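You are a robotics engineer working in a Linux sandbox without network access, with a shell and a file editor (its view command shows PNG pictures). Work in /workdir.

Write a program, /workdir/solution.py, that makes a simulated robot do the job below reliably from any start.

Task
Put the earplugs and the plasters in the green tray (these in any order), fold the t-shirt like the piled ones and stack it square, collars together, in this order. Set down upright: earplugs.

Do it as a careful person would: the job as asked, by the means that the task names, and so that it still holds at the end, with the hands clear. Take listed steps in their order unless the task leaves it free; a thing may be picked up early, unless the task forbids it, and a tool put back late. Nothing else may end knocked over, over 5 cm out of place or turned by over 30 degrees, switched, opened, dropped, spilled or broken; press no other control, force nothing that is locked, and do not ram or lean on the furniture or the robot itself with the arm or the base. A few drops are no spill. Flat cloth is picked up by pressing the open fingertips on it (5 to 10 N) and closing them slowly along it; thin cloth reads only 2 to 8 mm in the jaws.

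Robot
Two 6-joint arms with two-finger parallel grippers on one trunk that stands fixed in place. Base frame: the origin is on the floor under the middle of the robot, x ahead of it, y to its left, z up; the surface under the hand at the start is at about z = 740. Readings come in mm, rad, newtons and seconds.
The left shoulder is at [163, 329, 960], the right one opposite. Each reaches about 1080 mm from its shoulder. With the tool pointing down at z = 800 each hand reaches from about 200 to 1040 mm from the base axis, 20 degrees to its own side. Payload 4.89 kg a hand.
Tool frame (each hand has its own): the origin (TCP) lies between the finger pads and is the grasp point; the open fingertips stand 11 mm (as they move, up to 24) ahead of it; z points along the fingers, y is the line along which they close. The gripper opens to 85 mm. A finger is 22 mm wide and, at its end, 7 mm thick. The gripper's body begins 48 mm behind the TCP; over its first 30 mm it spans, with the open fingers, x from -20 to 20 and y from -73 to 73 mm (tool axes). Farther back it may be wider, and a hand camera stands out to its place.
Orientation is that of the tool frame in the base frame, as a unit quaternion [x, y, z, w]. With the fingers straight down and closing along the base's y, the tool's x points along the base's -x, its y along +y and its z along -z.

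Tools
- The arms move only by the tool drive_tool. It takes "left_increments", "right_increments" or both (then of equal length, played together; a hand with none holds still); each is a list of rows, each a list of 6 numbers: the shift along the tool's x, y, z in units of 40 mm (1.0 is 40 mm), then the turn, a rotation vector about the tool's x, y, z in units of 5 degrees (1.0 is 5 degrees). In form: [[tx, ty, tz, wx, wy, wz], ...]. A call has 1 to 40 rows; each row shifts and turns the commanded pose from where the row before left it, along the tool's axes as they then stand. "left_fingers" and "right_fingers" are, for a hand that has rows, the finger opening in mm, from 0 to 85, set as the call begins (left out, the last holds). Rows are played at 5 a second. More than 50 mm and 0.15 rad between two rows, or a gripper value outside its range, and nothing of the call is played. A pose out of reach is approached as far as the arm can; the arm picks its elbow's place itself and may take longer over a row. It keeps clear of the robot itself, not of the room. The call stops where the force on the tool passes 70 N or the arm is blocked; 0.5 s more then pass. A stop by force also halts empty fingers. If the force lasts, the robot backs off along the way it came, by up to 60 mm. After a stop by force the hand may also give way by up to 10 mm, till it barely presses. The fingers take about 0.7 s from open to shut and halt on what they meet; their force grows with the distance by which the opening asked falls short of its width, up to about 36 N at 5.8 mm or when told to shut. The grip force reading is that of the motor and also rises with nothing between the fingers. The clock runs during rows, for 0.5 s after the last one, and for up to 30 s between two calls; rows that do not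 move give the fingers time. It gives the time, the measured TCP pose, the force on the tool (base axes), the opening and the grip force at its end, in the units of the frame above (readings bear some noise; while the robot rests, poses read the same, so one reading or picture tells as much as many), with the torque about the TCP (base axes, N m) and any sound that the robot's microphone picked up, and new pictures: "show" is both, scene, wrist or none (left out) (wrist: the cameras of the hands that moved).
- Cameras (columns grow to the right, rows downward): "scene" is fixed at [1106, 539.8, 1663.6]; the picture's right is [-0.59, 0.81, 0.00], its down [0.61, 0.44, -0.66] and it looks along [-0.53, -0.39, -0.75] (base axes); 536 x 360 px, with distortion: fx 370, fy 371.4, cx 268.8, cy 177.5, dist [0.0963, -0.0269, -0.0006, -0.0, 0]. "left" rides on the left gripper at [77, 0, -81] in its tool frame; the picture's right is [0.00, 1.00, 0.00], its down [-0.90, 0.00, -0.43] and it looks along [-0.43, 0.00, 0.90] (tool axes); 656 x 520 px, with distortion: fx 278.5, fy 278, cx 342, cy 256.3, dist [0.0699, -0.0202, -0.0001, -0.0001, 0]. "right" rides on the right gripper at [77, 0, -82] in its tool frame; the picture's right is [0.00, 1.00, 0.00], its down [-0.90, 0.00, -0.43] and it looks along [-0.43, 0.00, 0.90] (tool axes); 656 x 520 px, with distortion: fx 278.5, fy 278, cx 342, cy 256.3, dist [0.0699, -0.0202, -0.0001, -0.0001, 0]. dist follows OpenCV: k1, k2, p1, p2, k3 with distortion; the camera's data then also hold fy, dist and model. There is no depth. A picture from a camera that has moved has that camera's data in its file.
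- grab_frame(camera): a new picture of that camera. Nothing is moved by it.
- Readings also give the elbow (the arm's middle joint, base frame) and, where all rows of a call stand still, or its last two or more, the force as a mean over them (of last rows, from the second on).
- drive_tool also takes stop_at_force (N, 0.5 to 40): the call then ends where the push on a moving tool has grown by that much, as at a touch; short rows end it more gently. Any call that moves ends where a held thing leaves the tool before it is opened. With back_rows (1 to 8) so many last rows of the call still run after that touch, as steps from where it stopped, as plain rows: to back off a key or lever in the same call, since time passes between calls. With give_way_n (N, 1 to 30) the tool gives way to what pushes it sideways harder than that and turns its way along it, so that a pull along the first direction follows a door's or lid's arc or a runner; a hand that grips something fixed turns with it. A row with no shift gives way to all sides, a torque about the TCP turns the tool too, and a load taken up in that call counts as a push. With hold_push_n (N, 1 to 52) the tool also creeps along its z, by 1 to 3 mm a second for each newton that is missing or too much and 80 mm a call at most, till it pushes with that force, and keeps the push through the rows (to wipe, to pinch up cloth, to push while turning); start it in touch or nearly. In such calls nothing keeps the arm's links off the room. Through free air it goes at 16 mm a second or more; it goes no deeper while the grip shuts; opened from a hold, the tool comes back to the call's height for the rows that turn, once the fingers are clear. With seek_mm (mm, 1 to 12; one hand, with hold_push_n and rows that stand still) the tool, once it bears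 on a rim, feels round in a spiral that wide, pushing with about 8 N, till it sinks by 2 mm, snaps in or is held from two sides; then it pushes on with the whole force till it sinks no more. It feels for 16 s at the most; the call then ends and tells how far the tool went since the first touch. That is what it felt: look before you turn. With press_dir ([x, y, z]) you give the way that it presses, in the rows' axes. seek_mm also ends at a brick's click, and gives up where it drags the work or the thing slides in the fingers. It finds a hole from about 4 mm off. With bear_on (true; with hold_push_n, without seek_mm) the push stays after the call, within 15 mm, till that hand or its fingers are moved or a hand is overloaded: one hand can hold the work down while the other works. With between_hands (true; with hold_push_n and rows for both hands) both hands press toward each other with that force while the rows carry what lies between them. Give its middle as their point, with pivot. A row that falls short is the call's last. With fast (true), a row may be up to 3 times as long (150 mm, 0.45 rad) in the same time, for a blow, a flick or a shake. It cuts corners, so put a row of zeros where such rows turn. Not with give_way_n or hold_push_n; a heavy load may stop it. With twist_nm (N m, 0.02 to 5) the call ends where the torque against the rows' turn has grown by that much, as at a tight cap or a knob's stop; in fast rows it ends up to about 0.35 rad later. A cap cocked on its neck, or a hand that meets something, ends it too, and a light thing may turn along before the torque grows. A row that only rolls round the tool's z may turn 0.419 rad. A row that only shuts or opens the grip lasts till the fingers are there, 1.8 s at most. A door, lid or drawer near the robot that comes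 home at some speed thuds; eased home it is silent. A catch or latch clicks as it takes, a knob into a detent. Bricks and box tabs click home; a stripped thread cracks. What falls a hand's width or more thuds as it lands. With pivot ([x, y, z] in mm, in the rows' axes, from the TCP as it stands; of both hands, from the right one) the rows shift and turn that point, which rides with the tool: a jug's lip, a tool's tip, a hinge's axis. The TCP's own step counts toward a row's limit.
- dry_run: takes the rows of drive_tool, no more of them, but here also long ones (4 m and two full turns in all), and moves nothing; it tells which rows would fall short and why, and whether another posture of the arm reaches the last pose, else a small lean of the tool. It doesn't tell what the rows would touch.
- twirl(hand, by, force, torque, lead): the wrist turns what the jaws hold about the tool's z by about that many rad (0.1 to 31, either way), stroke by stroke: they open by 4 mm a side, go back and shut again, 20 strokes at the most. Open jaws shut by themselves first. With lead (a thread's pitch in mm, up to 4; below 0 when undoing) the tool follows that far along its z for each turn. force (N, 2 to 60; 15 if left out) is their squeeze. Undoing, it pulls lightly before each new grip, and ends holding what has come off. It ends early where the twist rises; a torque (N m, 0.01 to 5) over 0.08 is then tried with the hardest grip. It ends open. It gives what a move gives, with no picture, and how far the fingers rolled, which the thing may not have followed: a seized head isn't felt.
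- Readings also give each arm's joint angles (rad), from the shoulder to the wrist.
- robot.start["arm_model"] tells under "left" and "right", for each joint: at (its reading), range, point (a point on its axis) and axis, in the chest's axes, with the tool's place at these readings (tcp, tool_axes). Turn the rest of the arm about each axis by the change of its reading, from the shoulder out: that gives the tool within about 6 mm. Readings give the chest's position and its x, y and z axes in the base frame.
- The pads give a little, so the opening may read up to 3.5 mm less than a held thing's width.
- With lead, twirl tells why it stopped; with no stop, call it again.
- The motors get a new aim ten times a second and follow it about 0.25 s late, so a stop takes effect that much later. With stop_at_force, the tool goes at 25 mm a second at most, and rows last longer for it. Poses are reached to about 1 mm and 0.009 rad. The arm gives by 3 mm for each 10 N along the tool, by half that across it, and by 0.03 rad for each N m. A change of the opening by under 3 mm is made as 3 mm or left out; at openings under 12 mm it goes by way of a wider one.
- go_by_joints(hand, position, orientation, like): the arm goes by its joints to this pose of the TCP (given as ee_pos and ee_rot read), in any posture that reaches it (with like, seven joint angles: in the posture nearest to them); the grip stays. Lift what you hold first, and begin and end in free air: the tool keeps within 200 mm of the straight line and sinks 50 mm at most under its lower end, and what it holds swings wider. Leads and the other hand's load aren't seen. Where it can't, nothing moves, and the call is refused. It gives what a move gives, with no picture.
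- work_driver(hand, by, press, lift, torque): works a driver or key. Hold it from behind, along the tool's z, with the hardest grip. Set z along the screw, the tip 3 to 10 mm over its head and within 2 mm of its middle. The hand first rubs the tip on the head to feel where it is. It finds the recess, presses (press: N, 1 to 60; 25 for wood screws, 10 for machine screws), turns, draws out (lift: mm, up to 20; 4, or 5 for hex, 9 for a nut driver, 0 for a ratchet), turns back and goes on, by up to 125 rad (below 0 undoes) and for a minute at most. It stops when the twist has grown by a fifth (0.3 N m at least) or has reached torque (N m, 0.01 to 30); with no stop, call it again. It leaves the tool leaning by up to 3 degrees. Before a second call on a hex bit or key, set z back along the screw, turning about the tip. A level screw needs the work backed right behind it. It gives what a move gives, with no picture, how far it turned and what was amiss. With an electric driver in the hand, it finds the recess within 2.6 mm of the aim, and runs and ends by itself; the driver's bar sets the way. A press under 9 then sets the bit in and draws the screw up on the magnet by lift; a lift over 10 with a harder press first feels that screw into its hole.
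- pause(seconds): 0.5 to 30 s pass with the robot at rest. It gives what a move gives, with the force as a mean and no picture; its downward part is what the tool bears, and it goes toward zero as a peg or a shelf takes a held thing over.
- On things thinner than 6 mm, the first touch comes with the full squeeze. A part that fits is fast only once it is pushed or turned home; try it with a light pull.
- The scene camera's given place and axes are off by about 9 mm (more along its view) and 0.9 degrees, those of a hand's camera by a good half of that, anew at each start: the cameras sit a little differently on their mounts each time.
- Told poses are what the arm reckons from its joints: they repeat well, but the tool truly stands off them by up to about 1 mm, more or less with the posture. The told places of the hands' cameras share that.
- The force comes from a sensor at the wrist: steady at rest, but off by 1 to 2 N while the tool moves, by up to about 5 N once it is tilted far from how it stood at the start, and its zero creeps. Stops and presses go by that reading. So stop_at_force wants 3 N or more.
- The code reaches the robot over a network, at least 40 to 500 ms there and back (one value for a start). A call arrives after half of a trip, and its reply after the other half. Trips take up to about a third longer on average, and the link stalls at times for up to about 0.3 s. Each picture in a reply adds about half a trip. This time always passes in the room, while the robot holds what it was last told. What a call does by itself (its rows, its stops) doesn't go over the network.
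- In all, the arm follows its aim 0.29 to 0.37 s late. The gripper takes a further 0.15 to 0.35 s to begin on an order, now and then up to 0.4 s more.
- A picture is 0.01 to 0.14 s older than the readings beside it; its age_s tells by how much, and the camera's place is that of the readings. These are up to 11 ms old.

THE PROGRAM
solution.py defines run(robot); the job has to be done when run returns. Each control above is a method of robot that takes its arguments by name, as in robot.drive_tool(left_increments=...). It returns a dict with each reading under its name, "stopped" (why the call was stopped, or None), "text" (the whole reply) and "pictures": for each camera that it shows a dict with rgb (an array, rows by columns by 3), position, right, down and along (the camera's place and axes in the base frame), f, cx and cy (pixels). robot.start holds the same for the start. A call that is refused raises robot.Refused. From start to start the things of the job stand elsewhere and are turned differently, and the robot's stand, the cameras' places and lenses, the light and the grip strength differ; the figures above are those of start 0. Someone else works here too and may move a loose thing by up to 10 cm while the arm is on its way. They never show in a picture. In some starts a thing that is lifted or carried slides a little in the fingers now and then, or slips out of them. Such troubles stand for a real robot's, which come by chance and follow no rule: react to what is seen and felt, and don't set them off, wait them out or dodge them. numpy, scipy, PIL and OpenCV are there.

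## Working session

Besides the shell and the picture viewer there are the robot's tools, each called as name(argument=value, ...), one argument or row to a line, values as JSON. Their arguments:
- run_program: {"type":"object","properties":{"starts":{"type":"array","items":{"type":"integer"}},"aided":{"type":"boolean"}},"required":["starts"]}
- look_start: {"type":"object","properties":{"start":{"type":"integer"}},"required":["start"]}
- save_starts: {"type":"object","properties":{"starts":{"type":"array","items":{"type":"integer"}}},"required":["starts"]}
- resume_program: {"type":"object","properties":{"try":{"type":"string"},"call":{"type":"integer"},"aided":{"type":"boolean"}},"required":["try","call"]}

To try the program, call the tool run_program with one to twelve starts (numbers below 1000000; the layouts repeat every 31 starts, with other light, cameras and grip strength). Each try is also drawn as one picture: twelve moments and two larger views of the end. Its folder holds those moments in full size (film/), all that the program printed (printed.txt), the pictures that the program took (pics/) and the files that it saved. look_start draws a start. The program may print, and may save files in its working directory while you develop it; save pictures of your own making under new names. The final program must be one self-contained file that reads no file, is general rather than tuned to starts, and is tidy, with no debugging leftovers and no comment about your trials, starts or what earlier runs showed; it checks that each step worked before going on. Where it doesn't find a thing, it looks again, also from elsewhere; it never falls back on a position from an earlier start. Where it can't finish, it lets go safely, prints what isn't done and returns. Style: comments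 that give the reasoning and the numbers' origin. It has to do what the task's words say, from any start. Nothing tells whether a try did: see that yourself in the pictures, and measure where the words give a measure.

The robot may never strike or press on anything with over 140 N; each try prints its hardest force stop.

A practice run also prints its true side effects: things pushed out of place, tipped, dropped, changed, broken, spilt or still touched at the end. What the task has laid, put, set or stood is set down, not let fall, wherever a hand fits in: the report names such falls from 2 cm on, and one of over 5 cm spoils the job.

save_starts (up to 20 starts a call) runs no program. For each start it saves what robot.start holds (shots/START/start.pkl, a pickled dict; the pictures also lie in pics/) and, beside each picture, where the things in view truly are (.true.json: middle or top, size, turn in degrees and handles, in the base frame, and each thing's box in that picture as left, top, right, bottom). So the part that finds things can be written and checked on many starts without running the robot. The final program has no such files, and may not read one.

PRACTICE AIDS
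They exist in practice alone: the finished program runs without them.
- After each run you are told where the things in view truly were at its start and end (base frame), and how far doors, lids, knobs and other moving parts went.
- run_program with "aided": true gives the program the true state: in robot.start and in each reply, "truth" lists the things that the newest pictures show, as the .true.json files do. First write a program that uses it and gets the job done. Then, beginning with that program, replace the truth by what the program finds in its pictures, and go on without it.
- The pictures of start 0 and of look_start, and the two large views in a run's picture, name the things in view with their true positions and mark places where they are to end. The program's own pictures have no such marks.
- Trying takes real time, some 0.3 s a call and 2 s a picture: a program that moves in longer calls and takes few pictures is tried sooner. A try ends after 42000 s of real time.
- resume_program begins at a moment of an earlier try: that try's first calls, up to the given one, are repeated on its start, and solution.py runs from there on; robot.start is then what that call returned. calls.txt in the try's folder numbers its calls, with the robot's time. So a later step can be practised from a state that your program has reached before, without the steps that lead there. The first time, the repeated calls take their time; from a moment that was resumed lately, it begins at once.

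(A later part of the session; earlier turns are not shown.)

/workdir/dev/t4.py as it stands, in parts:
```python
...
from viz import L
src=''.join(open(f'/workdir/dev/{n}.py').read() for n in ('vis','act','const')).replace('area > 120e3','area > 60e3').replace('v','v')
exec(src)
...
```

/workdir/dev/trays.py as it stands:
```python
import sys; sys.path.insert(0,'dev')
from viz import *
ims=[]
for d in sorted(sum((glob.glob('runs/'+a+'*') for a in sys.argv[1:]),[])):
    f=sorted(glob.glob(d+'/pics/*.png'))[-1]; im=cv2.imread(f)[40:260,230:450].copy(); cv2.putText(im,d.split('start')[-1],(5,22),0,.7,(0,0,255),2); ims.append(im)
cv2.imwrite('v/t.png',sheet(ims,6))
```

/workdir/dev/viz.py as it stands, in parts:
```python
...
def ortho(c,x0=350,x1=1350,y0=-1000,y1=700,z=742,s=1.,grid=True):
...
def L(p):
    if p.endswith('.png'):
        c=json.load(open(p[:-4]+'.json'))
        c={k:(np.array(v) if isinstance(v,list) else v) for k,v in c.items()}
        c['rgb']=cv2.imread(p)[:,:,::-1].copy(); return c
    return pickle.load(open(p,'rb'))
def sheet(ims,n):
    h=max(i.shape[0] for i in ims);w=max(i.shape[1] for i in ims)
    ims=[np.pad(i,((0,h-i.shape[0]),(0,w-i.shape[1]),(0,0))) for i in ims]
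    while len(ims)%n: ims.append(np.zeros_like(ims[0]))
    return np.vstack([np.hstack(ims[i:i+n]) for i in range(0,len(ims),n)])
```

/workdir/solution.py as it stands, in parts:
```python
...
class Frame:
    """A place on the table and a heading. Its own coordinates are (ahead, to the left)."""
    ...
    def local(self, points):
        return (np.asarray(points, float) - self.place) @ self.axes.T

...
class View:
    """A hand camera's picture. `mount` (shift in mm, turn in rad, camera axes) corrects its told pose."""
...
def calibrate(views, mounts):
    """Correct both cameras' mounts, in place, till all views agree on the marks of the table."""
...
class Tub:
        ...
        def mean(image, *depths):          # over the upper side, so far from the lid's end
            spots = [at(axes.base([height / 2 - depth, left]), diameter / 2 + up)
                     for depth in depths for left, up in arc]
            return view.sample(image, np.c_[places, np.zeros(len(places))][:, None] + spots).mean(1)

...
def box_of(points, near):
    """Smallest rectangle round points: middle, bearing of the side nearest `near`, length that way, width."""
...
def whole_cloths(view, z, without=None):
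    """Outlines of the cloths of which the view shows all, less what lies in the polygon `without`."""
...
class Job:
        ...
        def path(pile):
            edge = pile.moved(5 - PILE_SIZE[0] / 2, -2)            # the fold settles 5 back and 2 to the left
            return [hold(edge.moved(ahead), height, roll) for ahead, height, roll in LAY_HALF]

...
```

run_program(
  starts=[372,373,375,378,381,382,383,384,385,387,389,394],
  aided=false,
)

```text
start 372: the program ran to its end; ended at 196 s after 80 calls; force stops 0; side effects: none; picture: runs/036_start372/film.png
truly, at the start (base frame, mm): earplugs middle [814.0, 331.0, 766.0], turned -122.0 degrees; green tray top [598.0, 210.0, 744.0], turned -90.0 degrees; plasters middle [726.0, -457.0, 762.0], turned -109.0 degrees; orange t-shirt middle [807.0, -129.0, 750.0], its own corners (two of the hem, then the upper outer ends) [[550.0, 56.0, 742.0], [574.0, -418.0, 750.0], [947.0, -443.0, 743.0], [871.0, 238.0, 766.0]], the middle of its top edge [1035.0, -86.0, 742.0], 70% lying open; green tray middle [598.0, 210.0, 755.0], turned -90.0 degrees
truly, at the end (base frame, mm): earplugs middle [598.0, 244.0, 770.0], turned -124.0 degrees; green tray top [598.0, 210.0, 744.0], turned -90.0 degrees; plasters middle [597.0, 177.0, 766.0], turned -110.0 degrees; orange t-shirt middle [773.0, -685.0, 792.0], its own corners (two of the hem, then the upper outer ends) [[891.0, -621.0, 794.0], [905.0, -710.0, 787.0], [867.0, -662.0, 785.0], [866.0, -718.0, 797.0]], the middle of its top edge [950.0, -650.0, 781.0], 28% lying open

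start 373: the program ran to its end; ended at 209 s after 80 calls; force stops 0; side effects: none; picture: runs/036_start373/film.png
truly, at the start (base frame, mm): earplugs middle [705.0, 324.0, 766.0], turned -100.0 degrees; green tray top [548.0, 310.0, 744.0], turned -90.0 degrees; plasters middle [674.0, -347.0, 762.0], turned -101.0 degrees; orange t-shirt middle [757.0, -29.0, 750.0], its own corners (two of the hem, then the upper outer ends) [[500.0, 156.0, 742.0], [524.0, -318.0, 750.0], [897.0, -343.0, 743.0], [821.0, 338.0, 766.0]], the middle of its top edge [985.0, 14.0, 742.0], 70% lying open; green tray middle [548.0, 310.0, 755.0], turned -90.0 degrees
truly, at the end (base frame, mm): earplugs middle [548.0, 344.0, 770.0], turned -101.0 degrees; green tray top [548.0, 310.0, 744.0], turned -90.0 degrees; plasters middle [550.0, 276.0, 766.0], turned -101.0 degrees; orange t-shirt middle [704.0, -570.0, 793.0], its own corners (two of the hem, then the upper outer ends) [[836.0, -484.0, 788.0], [814.0, -573.0, 792.0], [804.0, -572.0, 796.0], [799.0, -570.0, 808.0]], the middle of its top edge [882.0, -544.0, 781.0], 28% lying open; folded orange t-shirt middle [723.0, -561.0, 769.0], turned -81.0 degrees; folded orange t-shirt middle [727.0, -555.0, 749.0], turned -82.0 degrees; green tray middle [548.0, 310.0, 755.0], turned -90.0 degrees

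start 375: the program ran to its end; ended at 218 s after 81 calls; force stops 0; side effects: none; picture: runs/036_start375/film.png
truly, at the start (base frame, mm): earplugs middle [790.0, 375.0, 766.0], turned -117.0 degrees; green tray top [598.0, 360.0, 744.0], turned -90.0 degrees; plasters middle [736.0, -309.0, 762.0], turned -104.0 degrees; orange t-shirt middle [807.0, 21.0, 750.0], its own corners (two of the hem, then the upper outer ends) [[550.0, 206.0, 742.0], [574.0, -268.0, 750.0], [947.0, -293.0, 743.0], [871.0, 388.0, 766.0]], the middle of its top edge [1035.0, 64.0, 742.0], 70% lying open; green tray middle [598.0, 360.0, 755.0], turned -90.0 degrees
truly, at the end (base frame, mm): earplugs middle [598.0, 394.0, 770.0], turned -163.0 degrees; green tray top [598.0, 360.0, 744.0], turned -90.0 degrees; plasters middle [595.0, 326.0, 766.0], turned -101.0 degrees; orange t-shirt middle [742.0, -557.0, 793.0], its own corners (two of the hem, then the upper outer ends) [[871.0, -469.0, 788.0], [862.0, -556.0, 788.0], [828.0, -523.0, 792.0], [841.0, -583.0, 804.0]], the middle of its top edge [921.0, -517.0, 781.0], 27% lying open; green tray middle [598.0, 360.0, 755.0], turned -90.0 degrees; folded orange t-shirt middle [763.0, -550.0, 769.0], turned -75.0 degrees; folded orange t-shirt middle [766.0, -551.0, 749.0], turned -77.0 degrees

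start 378: the program ran to its end; ended at 192 s after 81 calls; force stops 0; side effects: none; picture: runs/036_start378/film.png
truly, at the start (base frame, mm): earplugs middle [691.0, 436.0, 766.0], turned -1.0 degrees; green tray top [548.0, 360.0, 744.0], turned -90.0 degrees; plasters middle [738.0, -271.0, 762.0], turned -86.0 degrees; orange t-shirt middle [757.0, 21.0, 750.0], its own corners (two of the hem, then the upper outer ends) [[500.0, 206.0, 742.0], [524.0, -268.0, 750.0], [897.0, -293.0, 743.0], [821.0, 388.0, 766.0]], the middle of its top edge [985.0, 64.0, 742.0], 70% lying open; green tray middle [548.0, 360.0, 755.0], turned -90.0 degrees
truly, at the end (base frame, mm): earplugs middle [549.0, 393.0, 770.0], turned 28.0 degrees; green tray top [548.0, 360.0, 744.0], turned -90.0 degrees; plasters middle [550.0, 329.0, 766.0], turned -128.0 degrees; orange t-shirt middle [713.0, -534.0, 794.0], its own corners (two of the hem, then the upper outer ends) [[843.0, -448.0, 790.0], [832.0, -538.0, 795.0], [800.0, -511.0, 793.0], [802.0, -584.0, 806.0]], the middle of its top edge [890.0, -501.0, 781.0], 27% lying open; green tray middle [548.0, 360.0, 755.0], turned -90.0 degrees; folded orange t-shirt middle [731.0, -525.0, 769.0], turned -77.0 degrees; folded orange t-shirt middle [733.0, -524.0, 749.0], turned -78.0 degrees

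start 381: the program ran to its end; ended at 193 s after 81 calls; force stops 0; side effects: none; picture: runs/036_start381/film.png
truly, at the start (base frame, mm): earplugs middle [746.0, 254.0, 766.0], turned -167.0 degrees; green tray top [598.0, 210.0, 744.0], turned -90.0 degrees; plasters middle [733.0, -465.0, 762.0], turned -51.0 degrees; orange t-shirt middle [807.0, -129.0, 750.0], its own corners (two of the hem, then the upper outer ends) [[550.0, 56.0, 742.0], [574.0, -418.0, 750.0], [947.0, -443.0, 743.0], [871.0, 238.0, 766.0]], the middle of its top edge [1035.0, -86.0, 742.0], 70% lying open; green tray middle [598.0, 210.0, 755.0], turned -90.0 degrees
truly, at the end (base frame, mm): earplugs middle [598.0, 243.0, 770.0], turned -168.0 degrees; green tray top [598.0, 210.0, 744.0], turned -90.0 degrees; plasters middle [599.0, 175.0, 766.0], turned -52.0 degrees; orange t-shirt middle [766.0, -705.0, 793.0], its own corners (two of the hem, then the upper outer ends) [[904.0, -628.0, 791.0], [893.0, -719.0, 787.0], [848.0, -663.0, 795.0], [858.0, -744.0, 806.0]], the middle of its top edge [946.0, -675.0, 781.0], 28% lying open

start 382: the program ran to its end; ended at 235 s after 86 calls; force stops 0; side effects: none; picture: runs/036_start382/film.png
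truly, at the start (base frame, mm): earplugs middle [664.0, 325.0, 766.0], turned -75.0 degrees; green tray top [548.0, 360.0, 744.0], turned -90.0 degrees; plasters middle [690.0, -291.0, 762.0], turned -85.0 degrees; orange t-shirt middle [757.0, 21.0, 750.0], its own corners (two of the hem, then the upper outer ends) [[500.0, 206.0, 742.0], [524.0, -268.0, 750.0], [897.0, -293.0, 743.0], [821.0, 388.0, 766.0]], the middle of its top edge [985.0, 64.0, 742.0], 70% lying open; green tray middle [548.0, 360.0, 755.0], turned -90.0 degrees
truly, at the end (base frame, mm): earplugs middle [550.0, 394.0, 770.0], turned -30.0 degrees; green tray top [548.0, 360.0, 744.0], turned -90.0 degrees; plasters middle [549.0, 325.0, 766.0], turned -84.0 degrees; orange t-shirt middle [738.0, -543.0, 793.0], its own corners (two of the hem, then the upper outer ends) [[886.0, -478.0, 788.0], [865.0, -579.0, 788.0], [823.0, -539.0, 784.0], [820.0, -611.0, 797.0]], the middle of its top edge [922.0, -544.0, 781.0], 27% lying open; green tray middle [548.0, 360.0, 755.0], turned -90.0 degrees; folded orange t-shirt middle [760.0, -543.0, 769.0], turned -90.0 degrees; folded orange t-shirt middle [766.0, -548.0, 749.0], turned -91.0 degrees

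start 383: the program ran to its end; ended at 204 s after 86 calls; force stops 0; side effects: none; picture: runs/036_start383/film.png
truly, at the start (base frame, mm): earplugs middle [737.0, 175.0, 766.0], turned -109.0 degrees; green tray top [598.0, 210.0, 744.0], turned -90.0 degrees; plasters middle [768.0, -452.0, 762.0], turned -70.0 degrees; orange t-shirt middle [807.0, -129.0, 750.0], its own corners (two of the hem, then the upper outer ends) [[550.0, 56.0, 742.0], [574.0, -418.0, 750.0], [947.0, -443.0, 743.0], [871.0, 238.0, 766.0]], the middle of its top edge [1035.0, -86.0, 742.0], 70% lying open; green tray middle [598.0, 210.0, 755.0], turned -90.0 degrees
truly, at the end (base frame, mm): earplugs middle [599.0, 243.0, 770.0], turned -154.0 degrees; green tray top [598.0, 210.0, 744.0], turned -90.0 degrees; plasters middle [600.0, 178.0, 766.0], turned -71.0 degrees; orange t-shirt middle [726.0, -667.0, 793.0], its own corners (two of the hem, then the upper outer ends) [[867.0, -624.0, 795.0], [833.0, -723.0, 786.0], [823.0, -665.0, 796.0], [822.0, -678.0, 807.0]], the middle of its top edge [903.0, -686.0, 781.0], 29% lying open; folded orange t-shirt middle [743.0, -668.0, 769.0], turned -97.0 degrees; folded orange t-shirt middle [746.0, -677.0, 749.0], turned -99.0 degrees

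start 384: the program ran to its end; ended at 214 s after 87 calls; force stops 0; side effects: none; picture: runs/036_start384/film.png
truly, at the start (base frame, mm): earplugs middle [718.0, 377.0, 766.0], turned 103.0 degrees; green tray top [598.0, 260.0, 744.0], turned -90.0 degrees; plasters middle [791.0, -412.0, 762.0], turned -85.0 degrees; orange t-shirt middle [807.0, -79.0, 750.0], its own corners (two of the hem, then the upper outer ends) [[550.0, 106.0, 742.0], [574.0, -368.0, 750.0], [947.0, -393.0, 743.0], [871.0, 288.0, 766.0]], the middle of its top edge [1035.0, -36.0, 742.0], 70% lying open; green tray middle [598.0, 260.0, 755.0], turned -90.0 degrees; folded orange t-shirt middle [785.0, -618.0, 769.0], turned -95.0 degrees; folded orange t-shirt middle [789.0, -633.0, 749.0], turned -98.0 degrees
truly, at the end (base frame, mm): earplugs middle [598.0, 296.0, 770.0], turned 102.0 degrees; green tray top [598.0, 260.0, 744.0], turned -90.0 degrees; plasters middle [599.0, 226.0, 766.0], turned -84.0 degrees; orange t-shirt middle [778.0, -612.0, 794.0], its own corners (two of the hem, then the upper outer ends) [[922.0, -570.0, 783.0], [886.0, -657.0, 793.0], [875.0, -623.0, 798.0], [863.0, -661.0, 813.0]], the middle of its top edge [955.0, -638.0, 781.0], 28% lying open

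start 385: the program ran to its end; ended at 189 s after 80 calls; force stops 0; side effects: none; picture: runs/036_start385/film.png
truly, at the start (base frame, mm): earplugs middle [752.0, 236.0, 766.0], turned 102.0 degrees; green tray top [598.0, 210.0, 744.0], turned -90.0 degrees; plasters middle [718.0, -451.0, 762.0], turned -99.0 degrees; orange t-shirt middle [807.0, -129.0, 750.0], its own corners (two of the hem, then the upper outer ends) [[550.0, 56.0, 742.0], [574.0, -418.0, 750.0], [947.0, -443.0, 743.0], [871.0, 238.0, 766.0]], the middle of its top edge [1035.0, -86.0, 742.0], 70% lying open; green tray middle [598.0, 210.0, 755.0], turned -90.0 degrees
truly, at the end (base frame, mm): earplugs middle [599.0, 244.0, 770.0], turned 102.0 degrees; green tray top [598.0, 210.0, 744.0], turned -90.0 degrees; plasters middle [597.0, 177.0, 766.0], turned -98.0 degrees; orange t-shirt middle [768.0, -660.0, 792.0], its own corners (two of the hem, then the upper outer ends) [[895.0, -634.0, 793.0], [882.0, -708.0, 790.0], [862.0, -701.0, 792.0], [842.0, -729.0, 801.0]], the middle of its top edge [948.0, -657.0, 781.0], 27% lying open

start 387: the program ran to its end; ended at 213 s after 86 calls; force stops 0; side effects: none; picture: runs/036_start387/film.png
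truly, at the start (base frame, mm): earplugs middle [673.0, 254.0, 766.0], turned -111.0 degrees; green tray top [548.0, 310.0, 744.0], turned -90.0 degrees; plasters middle [748.0, -329.0, 762.0], turned -114.0 degrees; orange t-shirt middle [757.0, -29.0, 750.0], its own corners (two of the hem, then the upper outer ends) [[500.0, 156.0, 742.0], [524.0, -318.0, 750.0], [897.0, -343.0, 743.0], [821.0, 338.0, 766.0]], the middle of its top edge [985.0, 14.0, 742.0], 70% lying open; green tray middle [548.0, 310.0, 755.0], turned -90.0 degrees; folded orange t-shirt middle [723.0, -574.0, 769.0], turned -98.0 degrees; folded orange t-shirt middle [726.0, -584.0, 749.0], turned -101.0 degrees
truly, at the end (base frame, mm): earplugs middle [549.0, 344.0, 770.0], turned -155.0 degrees; green tray top [548.0, 310.0, 744.0], turned -90.0 degrees; plasters middle [547.0, 276.0, 766.0], turned -99.0 degrees; orange t-shirt middle [712.0, -577.0, 793.0], its own corners (two of the hem, then the upper outer ends) [[865.0, -533.0, 787.0], [806.0, -621.0, 785.0], [792.0, -577.0, 792.0], [800.0, -634.0, 798.0]], the middle of its top edge [892.0, -609.0, 781.0], 29% lying open; folded orange t-shirt middle [728.0, -578.0, 769.0], turned -99.0 degrees; folded orange t-shirt middle [733.0, -585.0, 749.0], turned -99.0 degrees; green tray middle [548.0, 310.0, 755.0], turned -90.0 degrees

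start 389: the program ran to its end; ended at 214 s after 86 calls; force stops 0; side effects: none; picture: runs/036_start389/film.png
truly, at the start (base frame, mm): earplugs middle [760.0, 483.0, 766.0], turned -32.0 degrees; green tray top [548.0, 410.0, 744.0], turned -90.0 degrees; plasters middle [726.0, -245.0, 762.0], turned -84.0 degrees; orange t-shirt middle [757.0, 71.0, 750.0], its own corners (two of the hem, then the upper outer ends) [[500.0, 256.0, 742.0], [524.0, -218.0, 750.0], [897.0, -243.0, 743.0], [821.0, 438.0, 766.0]], the middle of its top edge [985.0, 114.0, 742.0], 70% lying open; green tray middle [548.0, 410.0, 755.0], turned -90.0 degrees; folded orange t-shirt middle [678.0, -469.0, 769.0], turned -84.0 degrees
truly, at the end (base frame, mm): earplugs middle [550.0, 444.0, 770.0], turned -33.0 degrees; green tray top [548.0, 410.0, 744.0], turned -90.0 degrees; plasters middle [548.0, 375.0, 766.0], turned -69.0 degrees; orange t-shirt middle [655.0, -475.0, 792.0], its own corners (two of the hem, then the upper outer ends) [[793.0, -394.0, 790.0], [766.0, -493.0, 791.0], [742.0, -468.0, 788.0], [758.0, -489.0, 802.0]], the middle of its top edge [838.0, -472.0, 781.0], 29% lying open; green tray middle [548.0, 410.0, 755.0], turned -90.0 degrees; folded orange t-shirt middle [672.0, -468.0, 769.0], turned -85.0 degrees; folded orange t-shirt middle [676.0, -466.0, 749.0], turned -86.0 degrees

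start 394: the program ran to its end; ended at 189 s after 80 calls; force stops 0; side effects: none; picture: runs/036_start394/film.png
truly, at the start (base frame, mm): earplugs middle [836.0, 356.0, 766.0], turned 14.0 degrees; green tray top [598.0, 210.0, 744.0], turned -90.0 degrees; plasters middle [797.0, -430.0, 762.0], turned -80.0 degrees; orange t-shirt middle [807.0, -129.0, 750.0], its own corners (two of the hem, then the upper outer ends) [[550.0, 56.0, 742.0], [574.0, -418.0, 750.0], [947.0, -443.0, 743.0], [871.0, 238.0, 766.0]], the middle of its top edge [1035.0, -86.0, 742.0], 70% lying open; green tray middle [598.0, 210.0, 755.0], turned -90.0 degrees
truly, at the end (base frame, mm): earplugs middle [600.0, 242.0, 770.0], turned 14.0 degrees; green tray top [598.0, 210.0, 744.0], turned -90.0 degrees; plasters middle [599.0, 177.0, 766.0], turned -65.0 degrees; orange t-shirt middle [745.0, -692.0, 793.0], its own corners (two of the hem, then the upper outer ends) [[866.0, -619.0, 795.0], [889.0, -709.0, 785.0], [817.0, -677.0, 784.0], [836.0, -728.0, 799.0]], the middle of its top edge [923.0, -655.0, 781.0], 28% lying open; folded orange t-shirt middle [761.0, -685.0, 769.0], turned -78.0 degrees
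```

```bash
cd /workdir && cp solution.py dev/final_036.py && cmp solution.py runs/036_start394/solution.py && OMP_NUM_THREADS=1 python3 dev/meas.py 036; python3 dev/trays.py 036; cat runs/036_*/printed.txt
```

```text
== runs/036_start372 061 pile [ 800. -683.] 10 shear 3; 063 strip len 689 w [261, 258, 259, 255] fault 6; 072 pile [ 671. -454.] 30 shear 1; 089 PACKET size [374. 290.] over [-5.  6.] [ 7. -2.] print [7. 3.] 0; 099 END size [374. 290.] home gap 6 turn -2 pushes 1
== runs/036_start373 064 pile [ 731. -563.] 10 shear 2; 066 strip len 691 w [262, 264, 259, 255] fault 9; 075 pile [ 670. -432.] 34 shear 1; 092 PACKET size [370. 295.] over [-10.  -5.] [ 8. 13.] print [ 7. -7.] -1; 101 END size [370. 295.] home gap 6 turn -2 pushes 1
== runs/036_start375 065 pile [ 775. -548.] 16 shear 2; 067 strip len 687 w [255, 258, 258, 257] fault 8; 077 pile [ 674. -444.] 28 shear 1; 094 PACKET size [369. 276.] over [-10.  -5.] [ 7. -5.] print [ 9. -1.] -0; 104 END size [369. 276.] home gap 10 turn -2 pushes 1
== runs/036_start378 062 pile [ 742. -524.] 14 shear 3; 064 strip len 689 w [248, 253, 255, 251] fault 8; 074 pile [ 672. -431.] 34 shear 1; 091 PACKET size [372. 280.] over [-8. -4.] [ 8. -2.] print [ 9. -6.] -1; 101 END size [373. 275.] home gap 9 turn -0 pushes 1
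== runs/036_start381 061 pile [ 793. -703.] 10 shear 3; 063 strip len 689 w [262, 263, 262, 258] fault 7; 073 pile [ 671. -464.] 35 shear 1; 090 PACKET size [371. 289.] over [-10.  -0.] [8. 3.] print [ 6. -2.] 0; 100 END size [369. 288.] home gap 4 turn -0 pushes 1
== runs/036_start382 064 pile [ 760. -547.] -1 shear 2; 066 strip len 687 w [253, 253, 257, 251] fault 9; 075 pile [ 671. -431.] 29 shear 3; 092 PACKET size [372. 280.] over [-8. -3.] [ 9. -4.] print [ 7. -2.] -1; 109 END size [372. 278.] home gap 6 turn 1 pushes 2
== runs/036_start383 061 pile [ 739. -671.] -8 shear 2; 063 strip len 689 w [263, 265, 267, 264] fault 14; 072 pile [ 671. -468.] 29 shear 3; 089 PACKET size [372. 302.] over [-7. -4.] [ 7. 20.] print [11.  1.] -1; 106 END size [371. 302.] home gap 7 turn 0 pushes 2
== runs/036_start384 061 pile [ 789. -617.] -6 shear 2; 063 strip len 680 w [260, 261, 259, 257] fault 8; 073 pile [ 674. -448.] 29 shear 0; 090 PACKET size [368. 290.] over [-9. 10.] [ 4. -6.] print [12.  1.] 0; 107 END size [367. 284.] home gap 6 turn 1 pushes 2
== runs/036_start385 060 pile [ 804. -658.] -3 shear 2; 062 strip len 685 w [264, 259, 260, 260] fault 8; 071 pile [ 673. -455.] 28 shear 2; 088 PACKET size [374. 283.] over [-7. -4.] [9. 1.] print [ 6. -3.] -1; 098 END size [375. 279.] home gap 9 turn -1 pushes 1
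== runs/036_start387 062 pile [ 727. -575.] -9 shear 2; 064 strip len 686 w [263, 258, 258, 262] fault 7; 073 pile [ 668. -426.] 34 shear 1; 090 PACKET size [376. 294.] over [-3.  4.] [7. 4.] print [ 9. -4.] 1; 107 END size [374. 294.] home gap 6 turn -1 pushes 2
== runs/036_start389 062 pile [ 682. -470.] 6 shear 3; 064 strip len 690 w [258, 260, 260, 257] fault 7; 073 pile [ 668. -430.] 32 shear 2; 090 PACKET size [380. 291.] over [-1. -3.] [9. 9.] print [ 7. -8.] -2; 107 END size [377. 291.] home gap 8 turn -2 pushes 2
== runs/036_start394 061 pile [ 764. -689.] 13 shear 2; 063 strip len 686 w [257, 256, 263, 262] fault 7; 072 pile [ 673. -464.] 28 shear 1; 090 PACKET size [371. 282.] over [-7. -3.] [ 6. -1.] print [11. -1.] 0; 100 END size [369. 282.] home gap 2 turn -1 pushes 1
```

View /workdir/v/b.png

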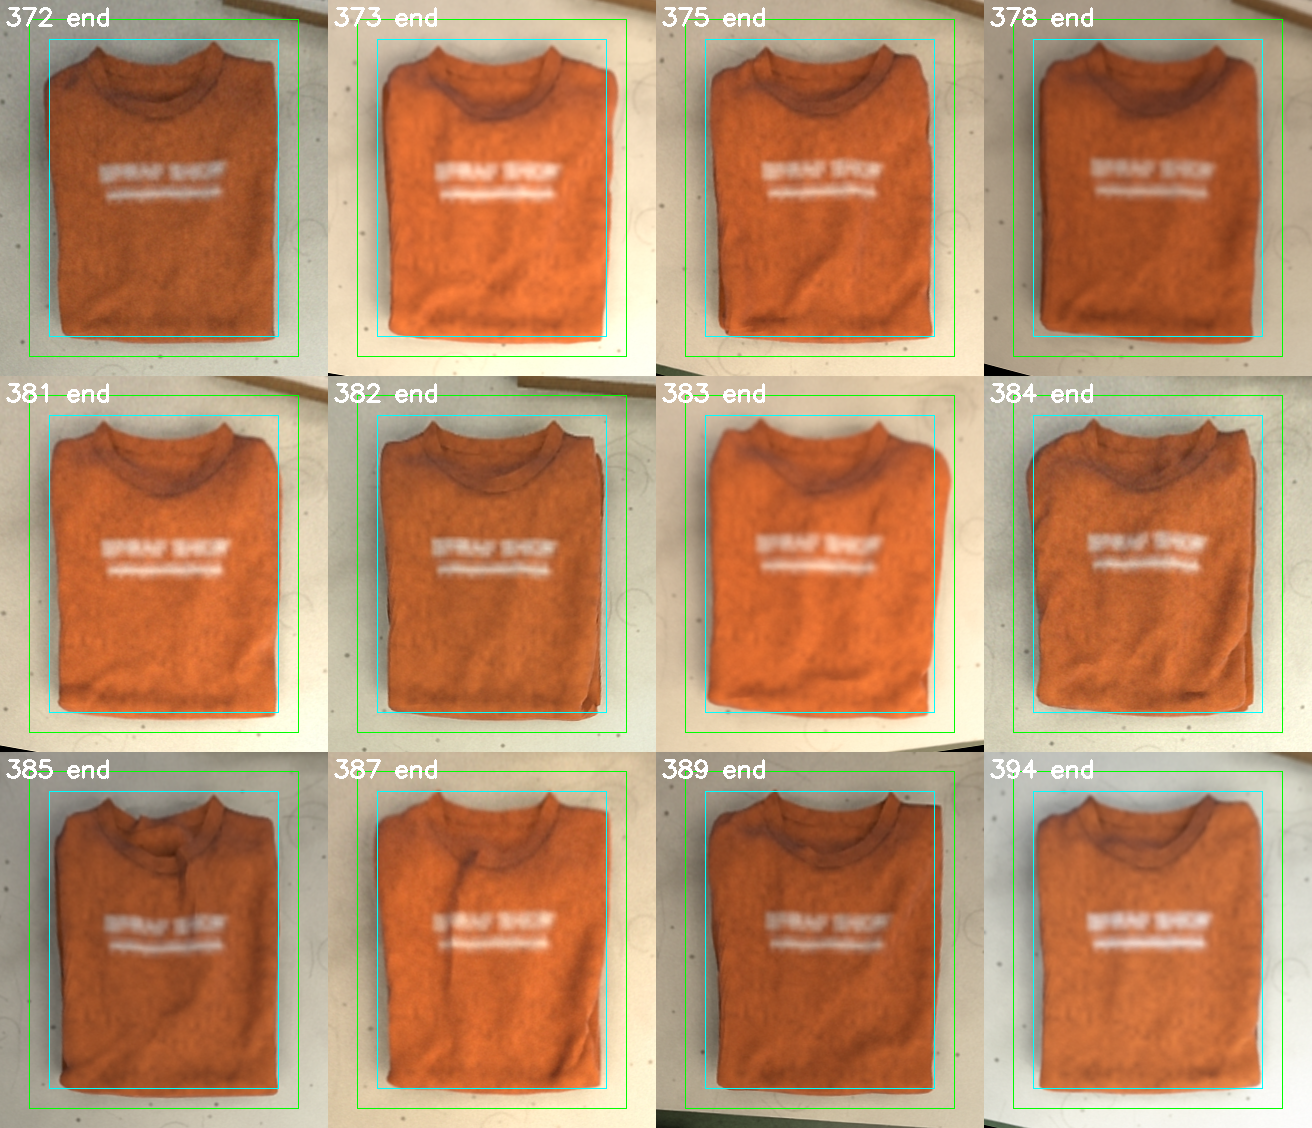

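View /workdir/v/t.png

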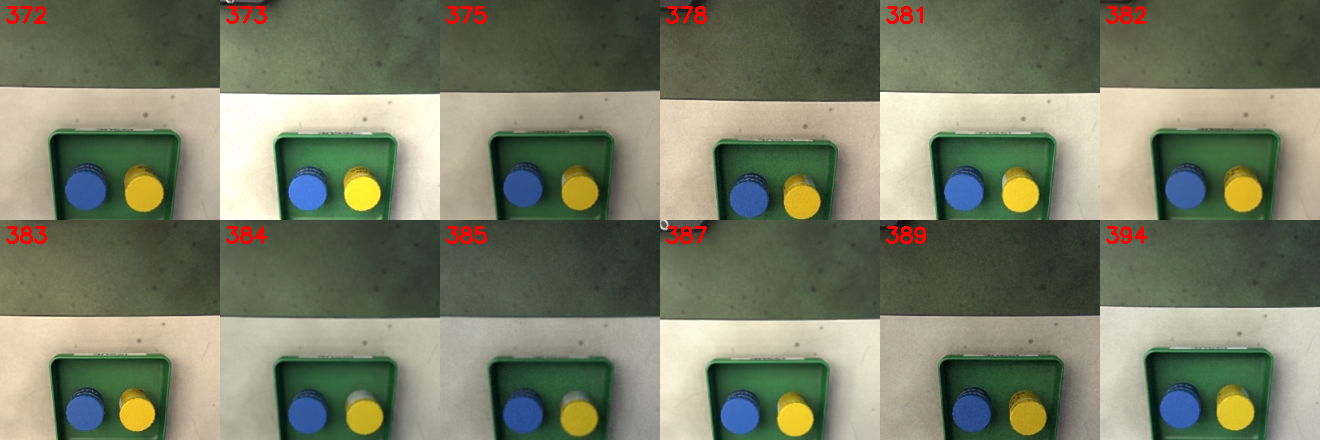

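```bash
cd /workdir && cat > dev/stick.py <<'E'
"""How far anything sticks out of the packet's own rectangle (each side at its median edge, best turn)."""
import sys,glob,os,importlib.util; sys.path.insert(0,'dev')
from viz import *
from multiprocessing import Pool
def one(d):
    spec=importlib.util.spec_from_file_location('S',d+'/solution.py'); S=importlib.util.module_from_spec(spec); spec.loader.exec_module(S)
    fs=sorted(f for f in glob.glob(d+'/pics/*.png') if not os.path.basename(f).startswith('000') and 'scene' not in f)
    mounts={'left':np.zeros(6),'right':np.zeros(6)}
    V=lambda f:S.View(L(f),os.path.basename(f)[4:-4],mounts[os.path.basename(f)[4:-4]])
    S.calibrate([V(f) for f in fs[:6]],mounts)
    v=V([f for f in fs if 'right' in f][-1])
    area,o=max(S.whole_cloths(v,785),key=lambda c:c[0]); m,t,l,w=S.box_of(o,0)
    def at(turn):
        p=S.Frame(m,turn).local(o); xs=np.arange(-170,136,5)
        e=np.array([(q.min(),q.max()) for x in xs for q in [p[np.abs(p[:,0]-x)<3,1]] if len(q)])
        med=np.median(e,0); return np.abs(e-med).mean(),med[0]-p[:,1].min(),p[:,1].max()-med[1],med[1]-med[0],e
    r=min((at(t+k) for k in np.arange(-5,5.1,.5)),key=lambda r:r[0])
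    return d[-3:],r[1],r[2],r[3],area/(l*w)
if __name__=='__main__':
    ds=sorted(sum((glob.glob('runs/'+a+'*') for a in sys.argv[1:]),[]))
    with Pool(4) as P: R=P.map(one,ds)
    for i,r in enumerate(R): print('%s R%3.0f L%3.0f w%4.0f fill %.2f'%r,end='\n' if i%4==3 else ' | ')
E
OMP_NUM_THREADS=1 python3 dev/stick.py 033 034 035 036; ls runs/036_start385/film; python3 - <<'E'
import sys; sys.path.insert(0,'/workdir/dev')
from viz import *
ims=[];low=[]
for s,(x,y) in (('383',(740,-668)),('385',(790,-660)),('387',(728,-577))):
    d=f'runs/036_start{s}/pics/'; fs=sorted(glob.glob(d+'*_right.png'))
    im=ortho(L(fs[-1]),x-220,x+220,y-220,y+220,z=790,s=1,grid=False); cv2.putText(im,s,(5,25),0,.8,(255,255,255),2); ims.append(im)
    f=[f for f in fs if 87<int(os.path.basename(f)[:3])<91][0]
    low.append(ortho(L(f),450,890,-670,-230,z=790,s=1,grid=False))
cv2.imwrite('v/c.png',sheet(ims+low,3))
E
```

```text
310 R  3 L  3 w 282 fill 0.92 | 311 R  6 L  5 w 275 fill 0.90 | 312 R  3 L 10 w 275 fill 0.90 | 313 R  5 L  7 w 277 fill 0.90
314 R  1 L  3 w 270 fill 0.92 | 315 R  6 L  7 w 274 fill 0.90 | 316 R  5 L  6 w 279 fill 0.90 | 317 R  5 L  7 w 277 fill 0.90
318 R  6 L 11 w 274 fill 0.90 | 319 R  4 L  7 w 265 fill 0.91 | 320 R  4 L  5 w 269 fill 0.91 | 321 R  4 L 10 w 280 fill 0.89
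322 R  9 L  7 w 281 fill 0.89 | 323 R  4 L  6 w 269 fill 0.91 | 324 R  7 L  3 w 275 fill 0.90 | 325 R  4 L 11 w 271 fill 0.90
326 R  6 L  6 w 270 fill 0.90 | 327 R  5 L  5 w 275 fill 0.91 | 328 R 12 L 11 w 276 fill 0.88 | 329 R  4 L  9 w 275 fill 0.90
330 R  3 L  9 w 271 fill 0.90 | 331 R 12 L 10 w 284 fill 0.88 | 332 R  5 L  6 w 273 fill 0.90 | 333 R  4 L  5 w 274 fill 0.91
334 R  5 L  3 w 273 fill 0.91 | 335 R 12 L 11 w 286 fill 0.87 | 336 R  9 L  3 w 271 fill 0.91 | 337 R  9 L  9 w 280 fill 0.87
338 R  2 L  8 w 269 fill 0.90 | 339 R  6 L  4 w 282 fill 0.91 | 340 R  4 L 12 w 275 fill 0.91 | 343 R  5 L  5 w 282 fill 0.90
345 R 11 L 12 w 276 fill 0.89 | 349 R 16 L 12 w 272 fill 0.87 | 355 R  5 L  8 w 271 fill 0.91 | 362 R  4 L  8 w 270 fill 0.91
372 R  8 L  9 w 272 fill 0.89 | 373 R 11 L  7 w 277 fill 0.89 | 375 R  3 L  6 w 266 fill 0.91 | 378 R  4 L  4 w 269 fill 0.90
381 R  5 L  7 w 276 fill 0.90 | 382 R  4 L 10 w 264 fill 0.90 | 383 R 10 L  9 w 282 fill 0.88 | 384 R  3 L  9 w 272 fill 0.90
385 R  4 L  4 w 270 fill 0.91 | 387 R 11 L  9 w 273 fill 0.88 | 389 R  7 L  7 w 278 fill 0.90 | 394 R  3 L  7 w 273 fill 0.92
00_0s.png
01_17s.png
02_29s.png
03_45s.png
04_61s.png
05_80s.png
06_104s.png
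07_120s.png
08_142s.png
09_160s.png
10_179s.png
11_189s.png
```

View /workdir/v/c.png

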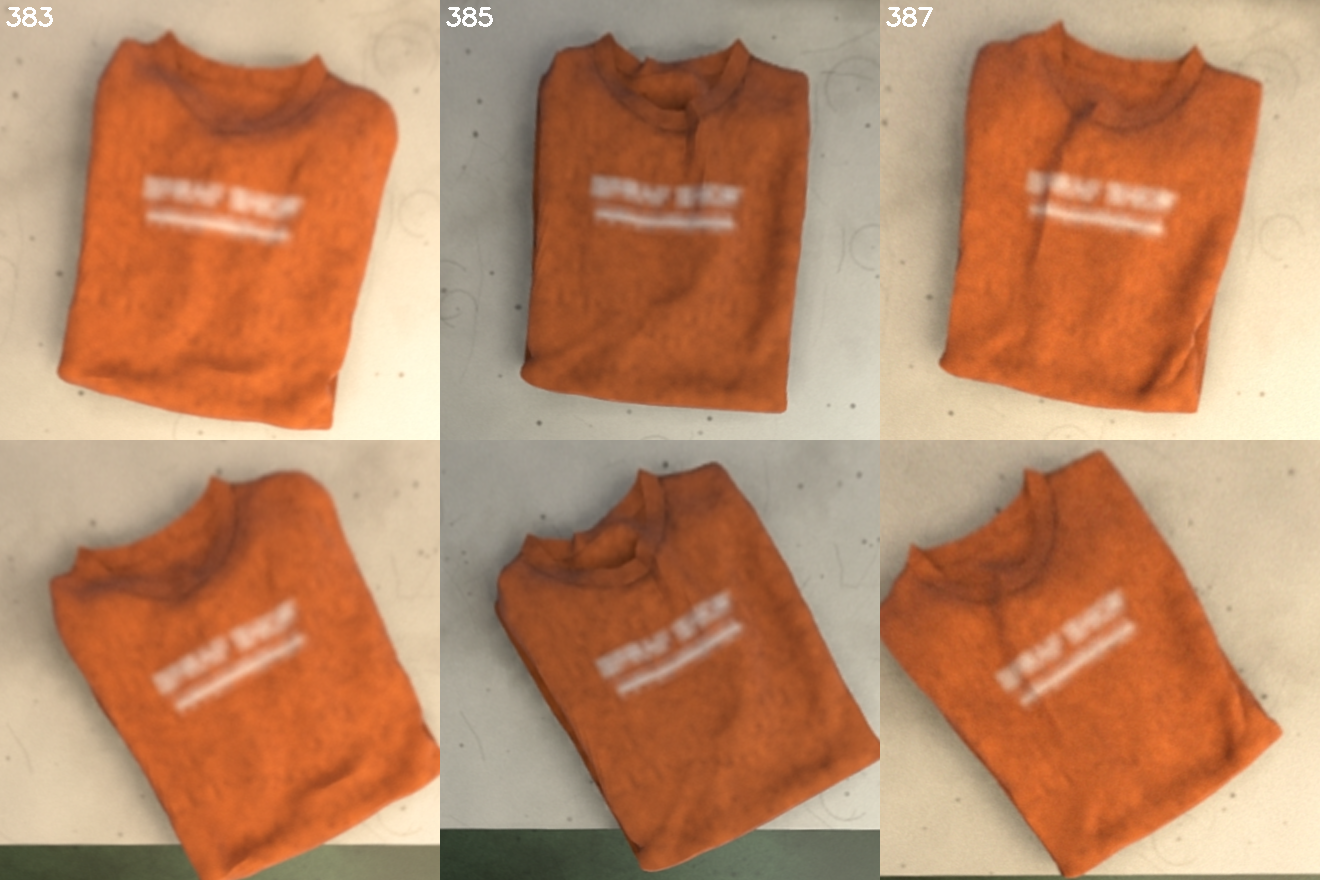

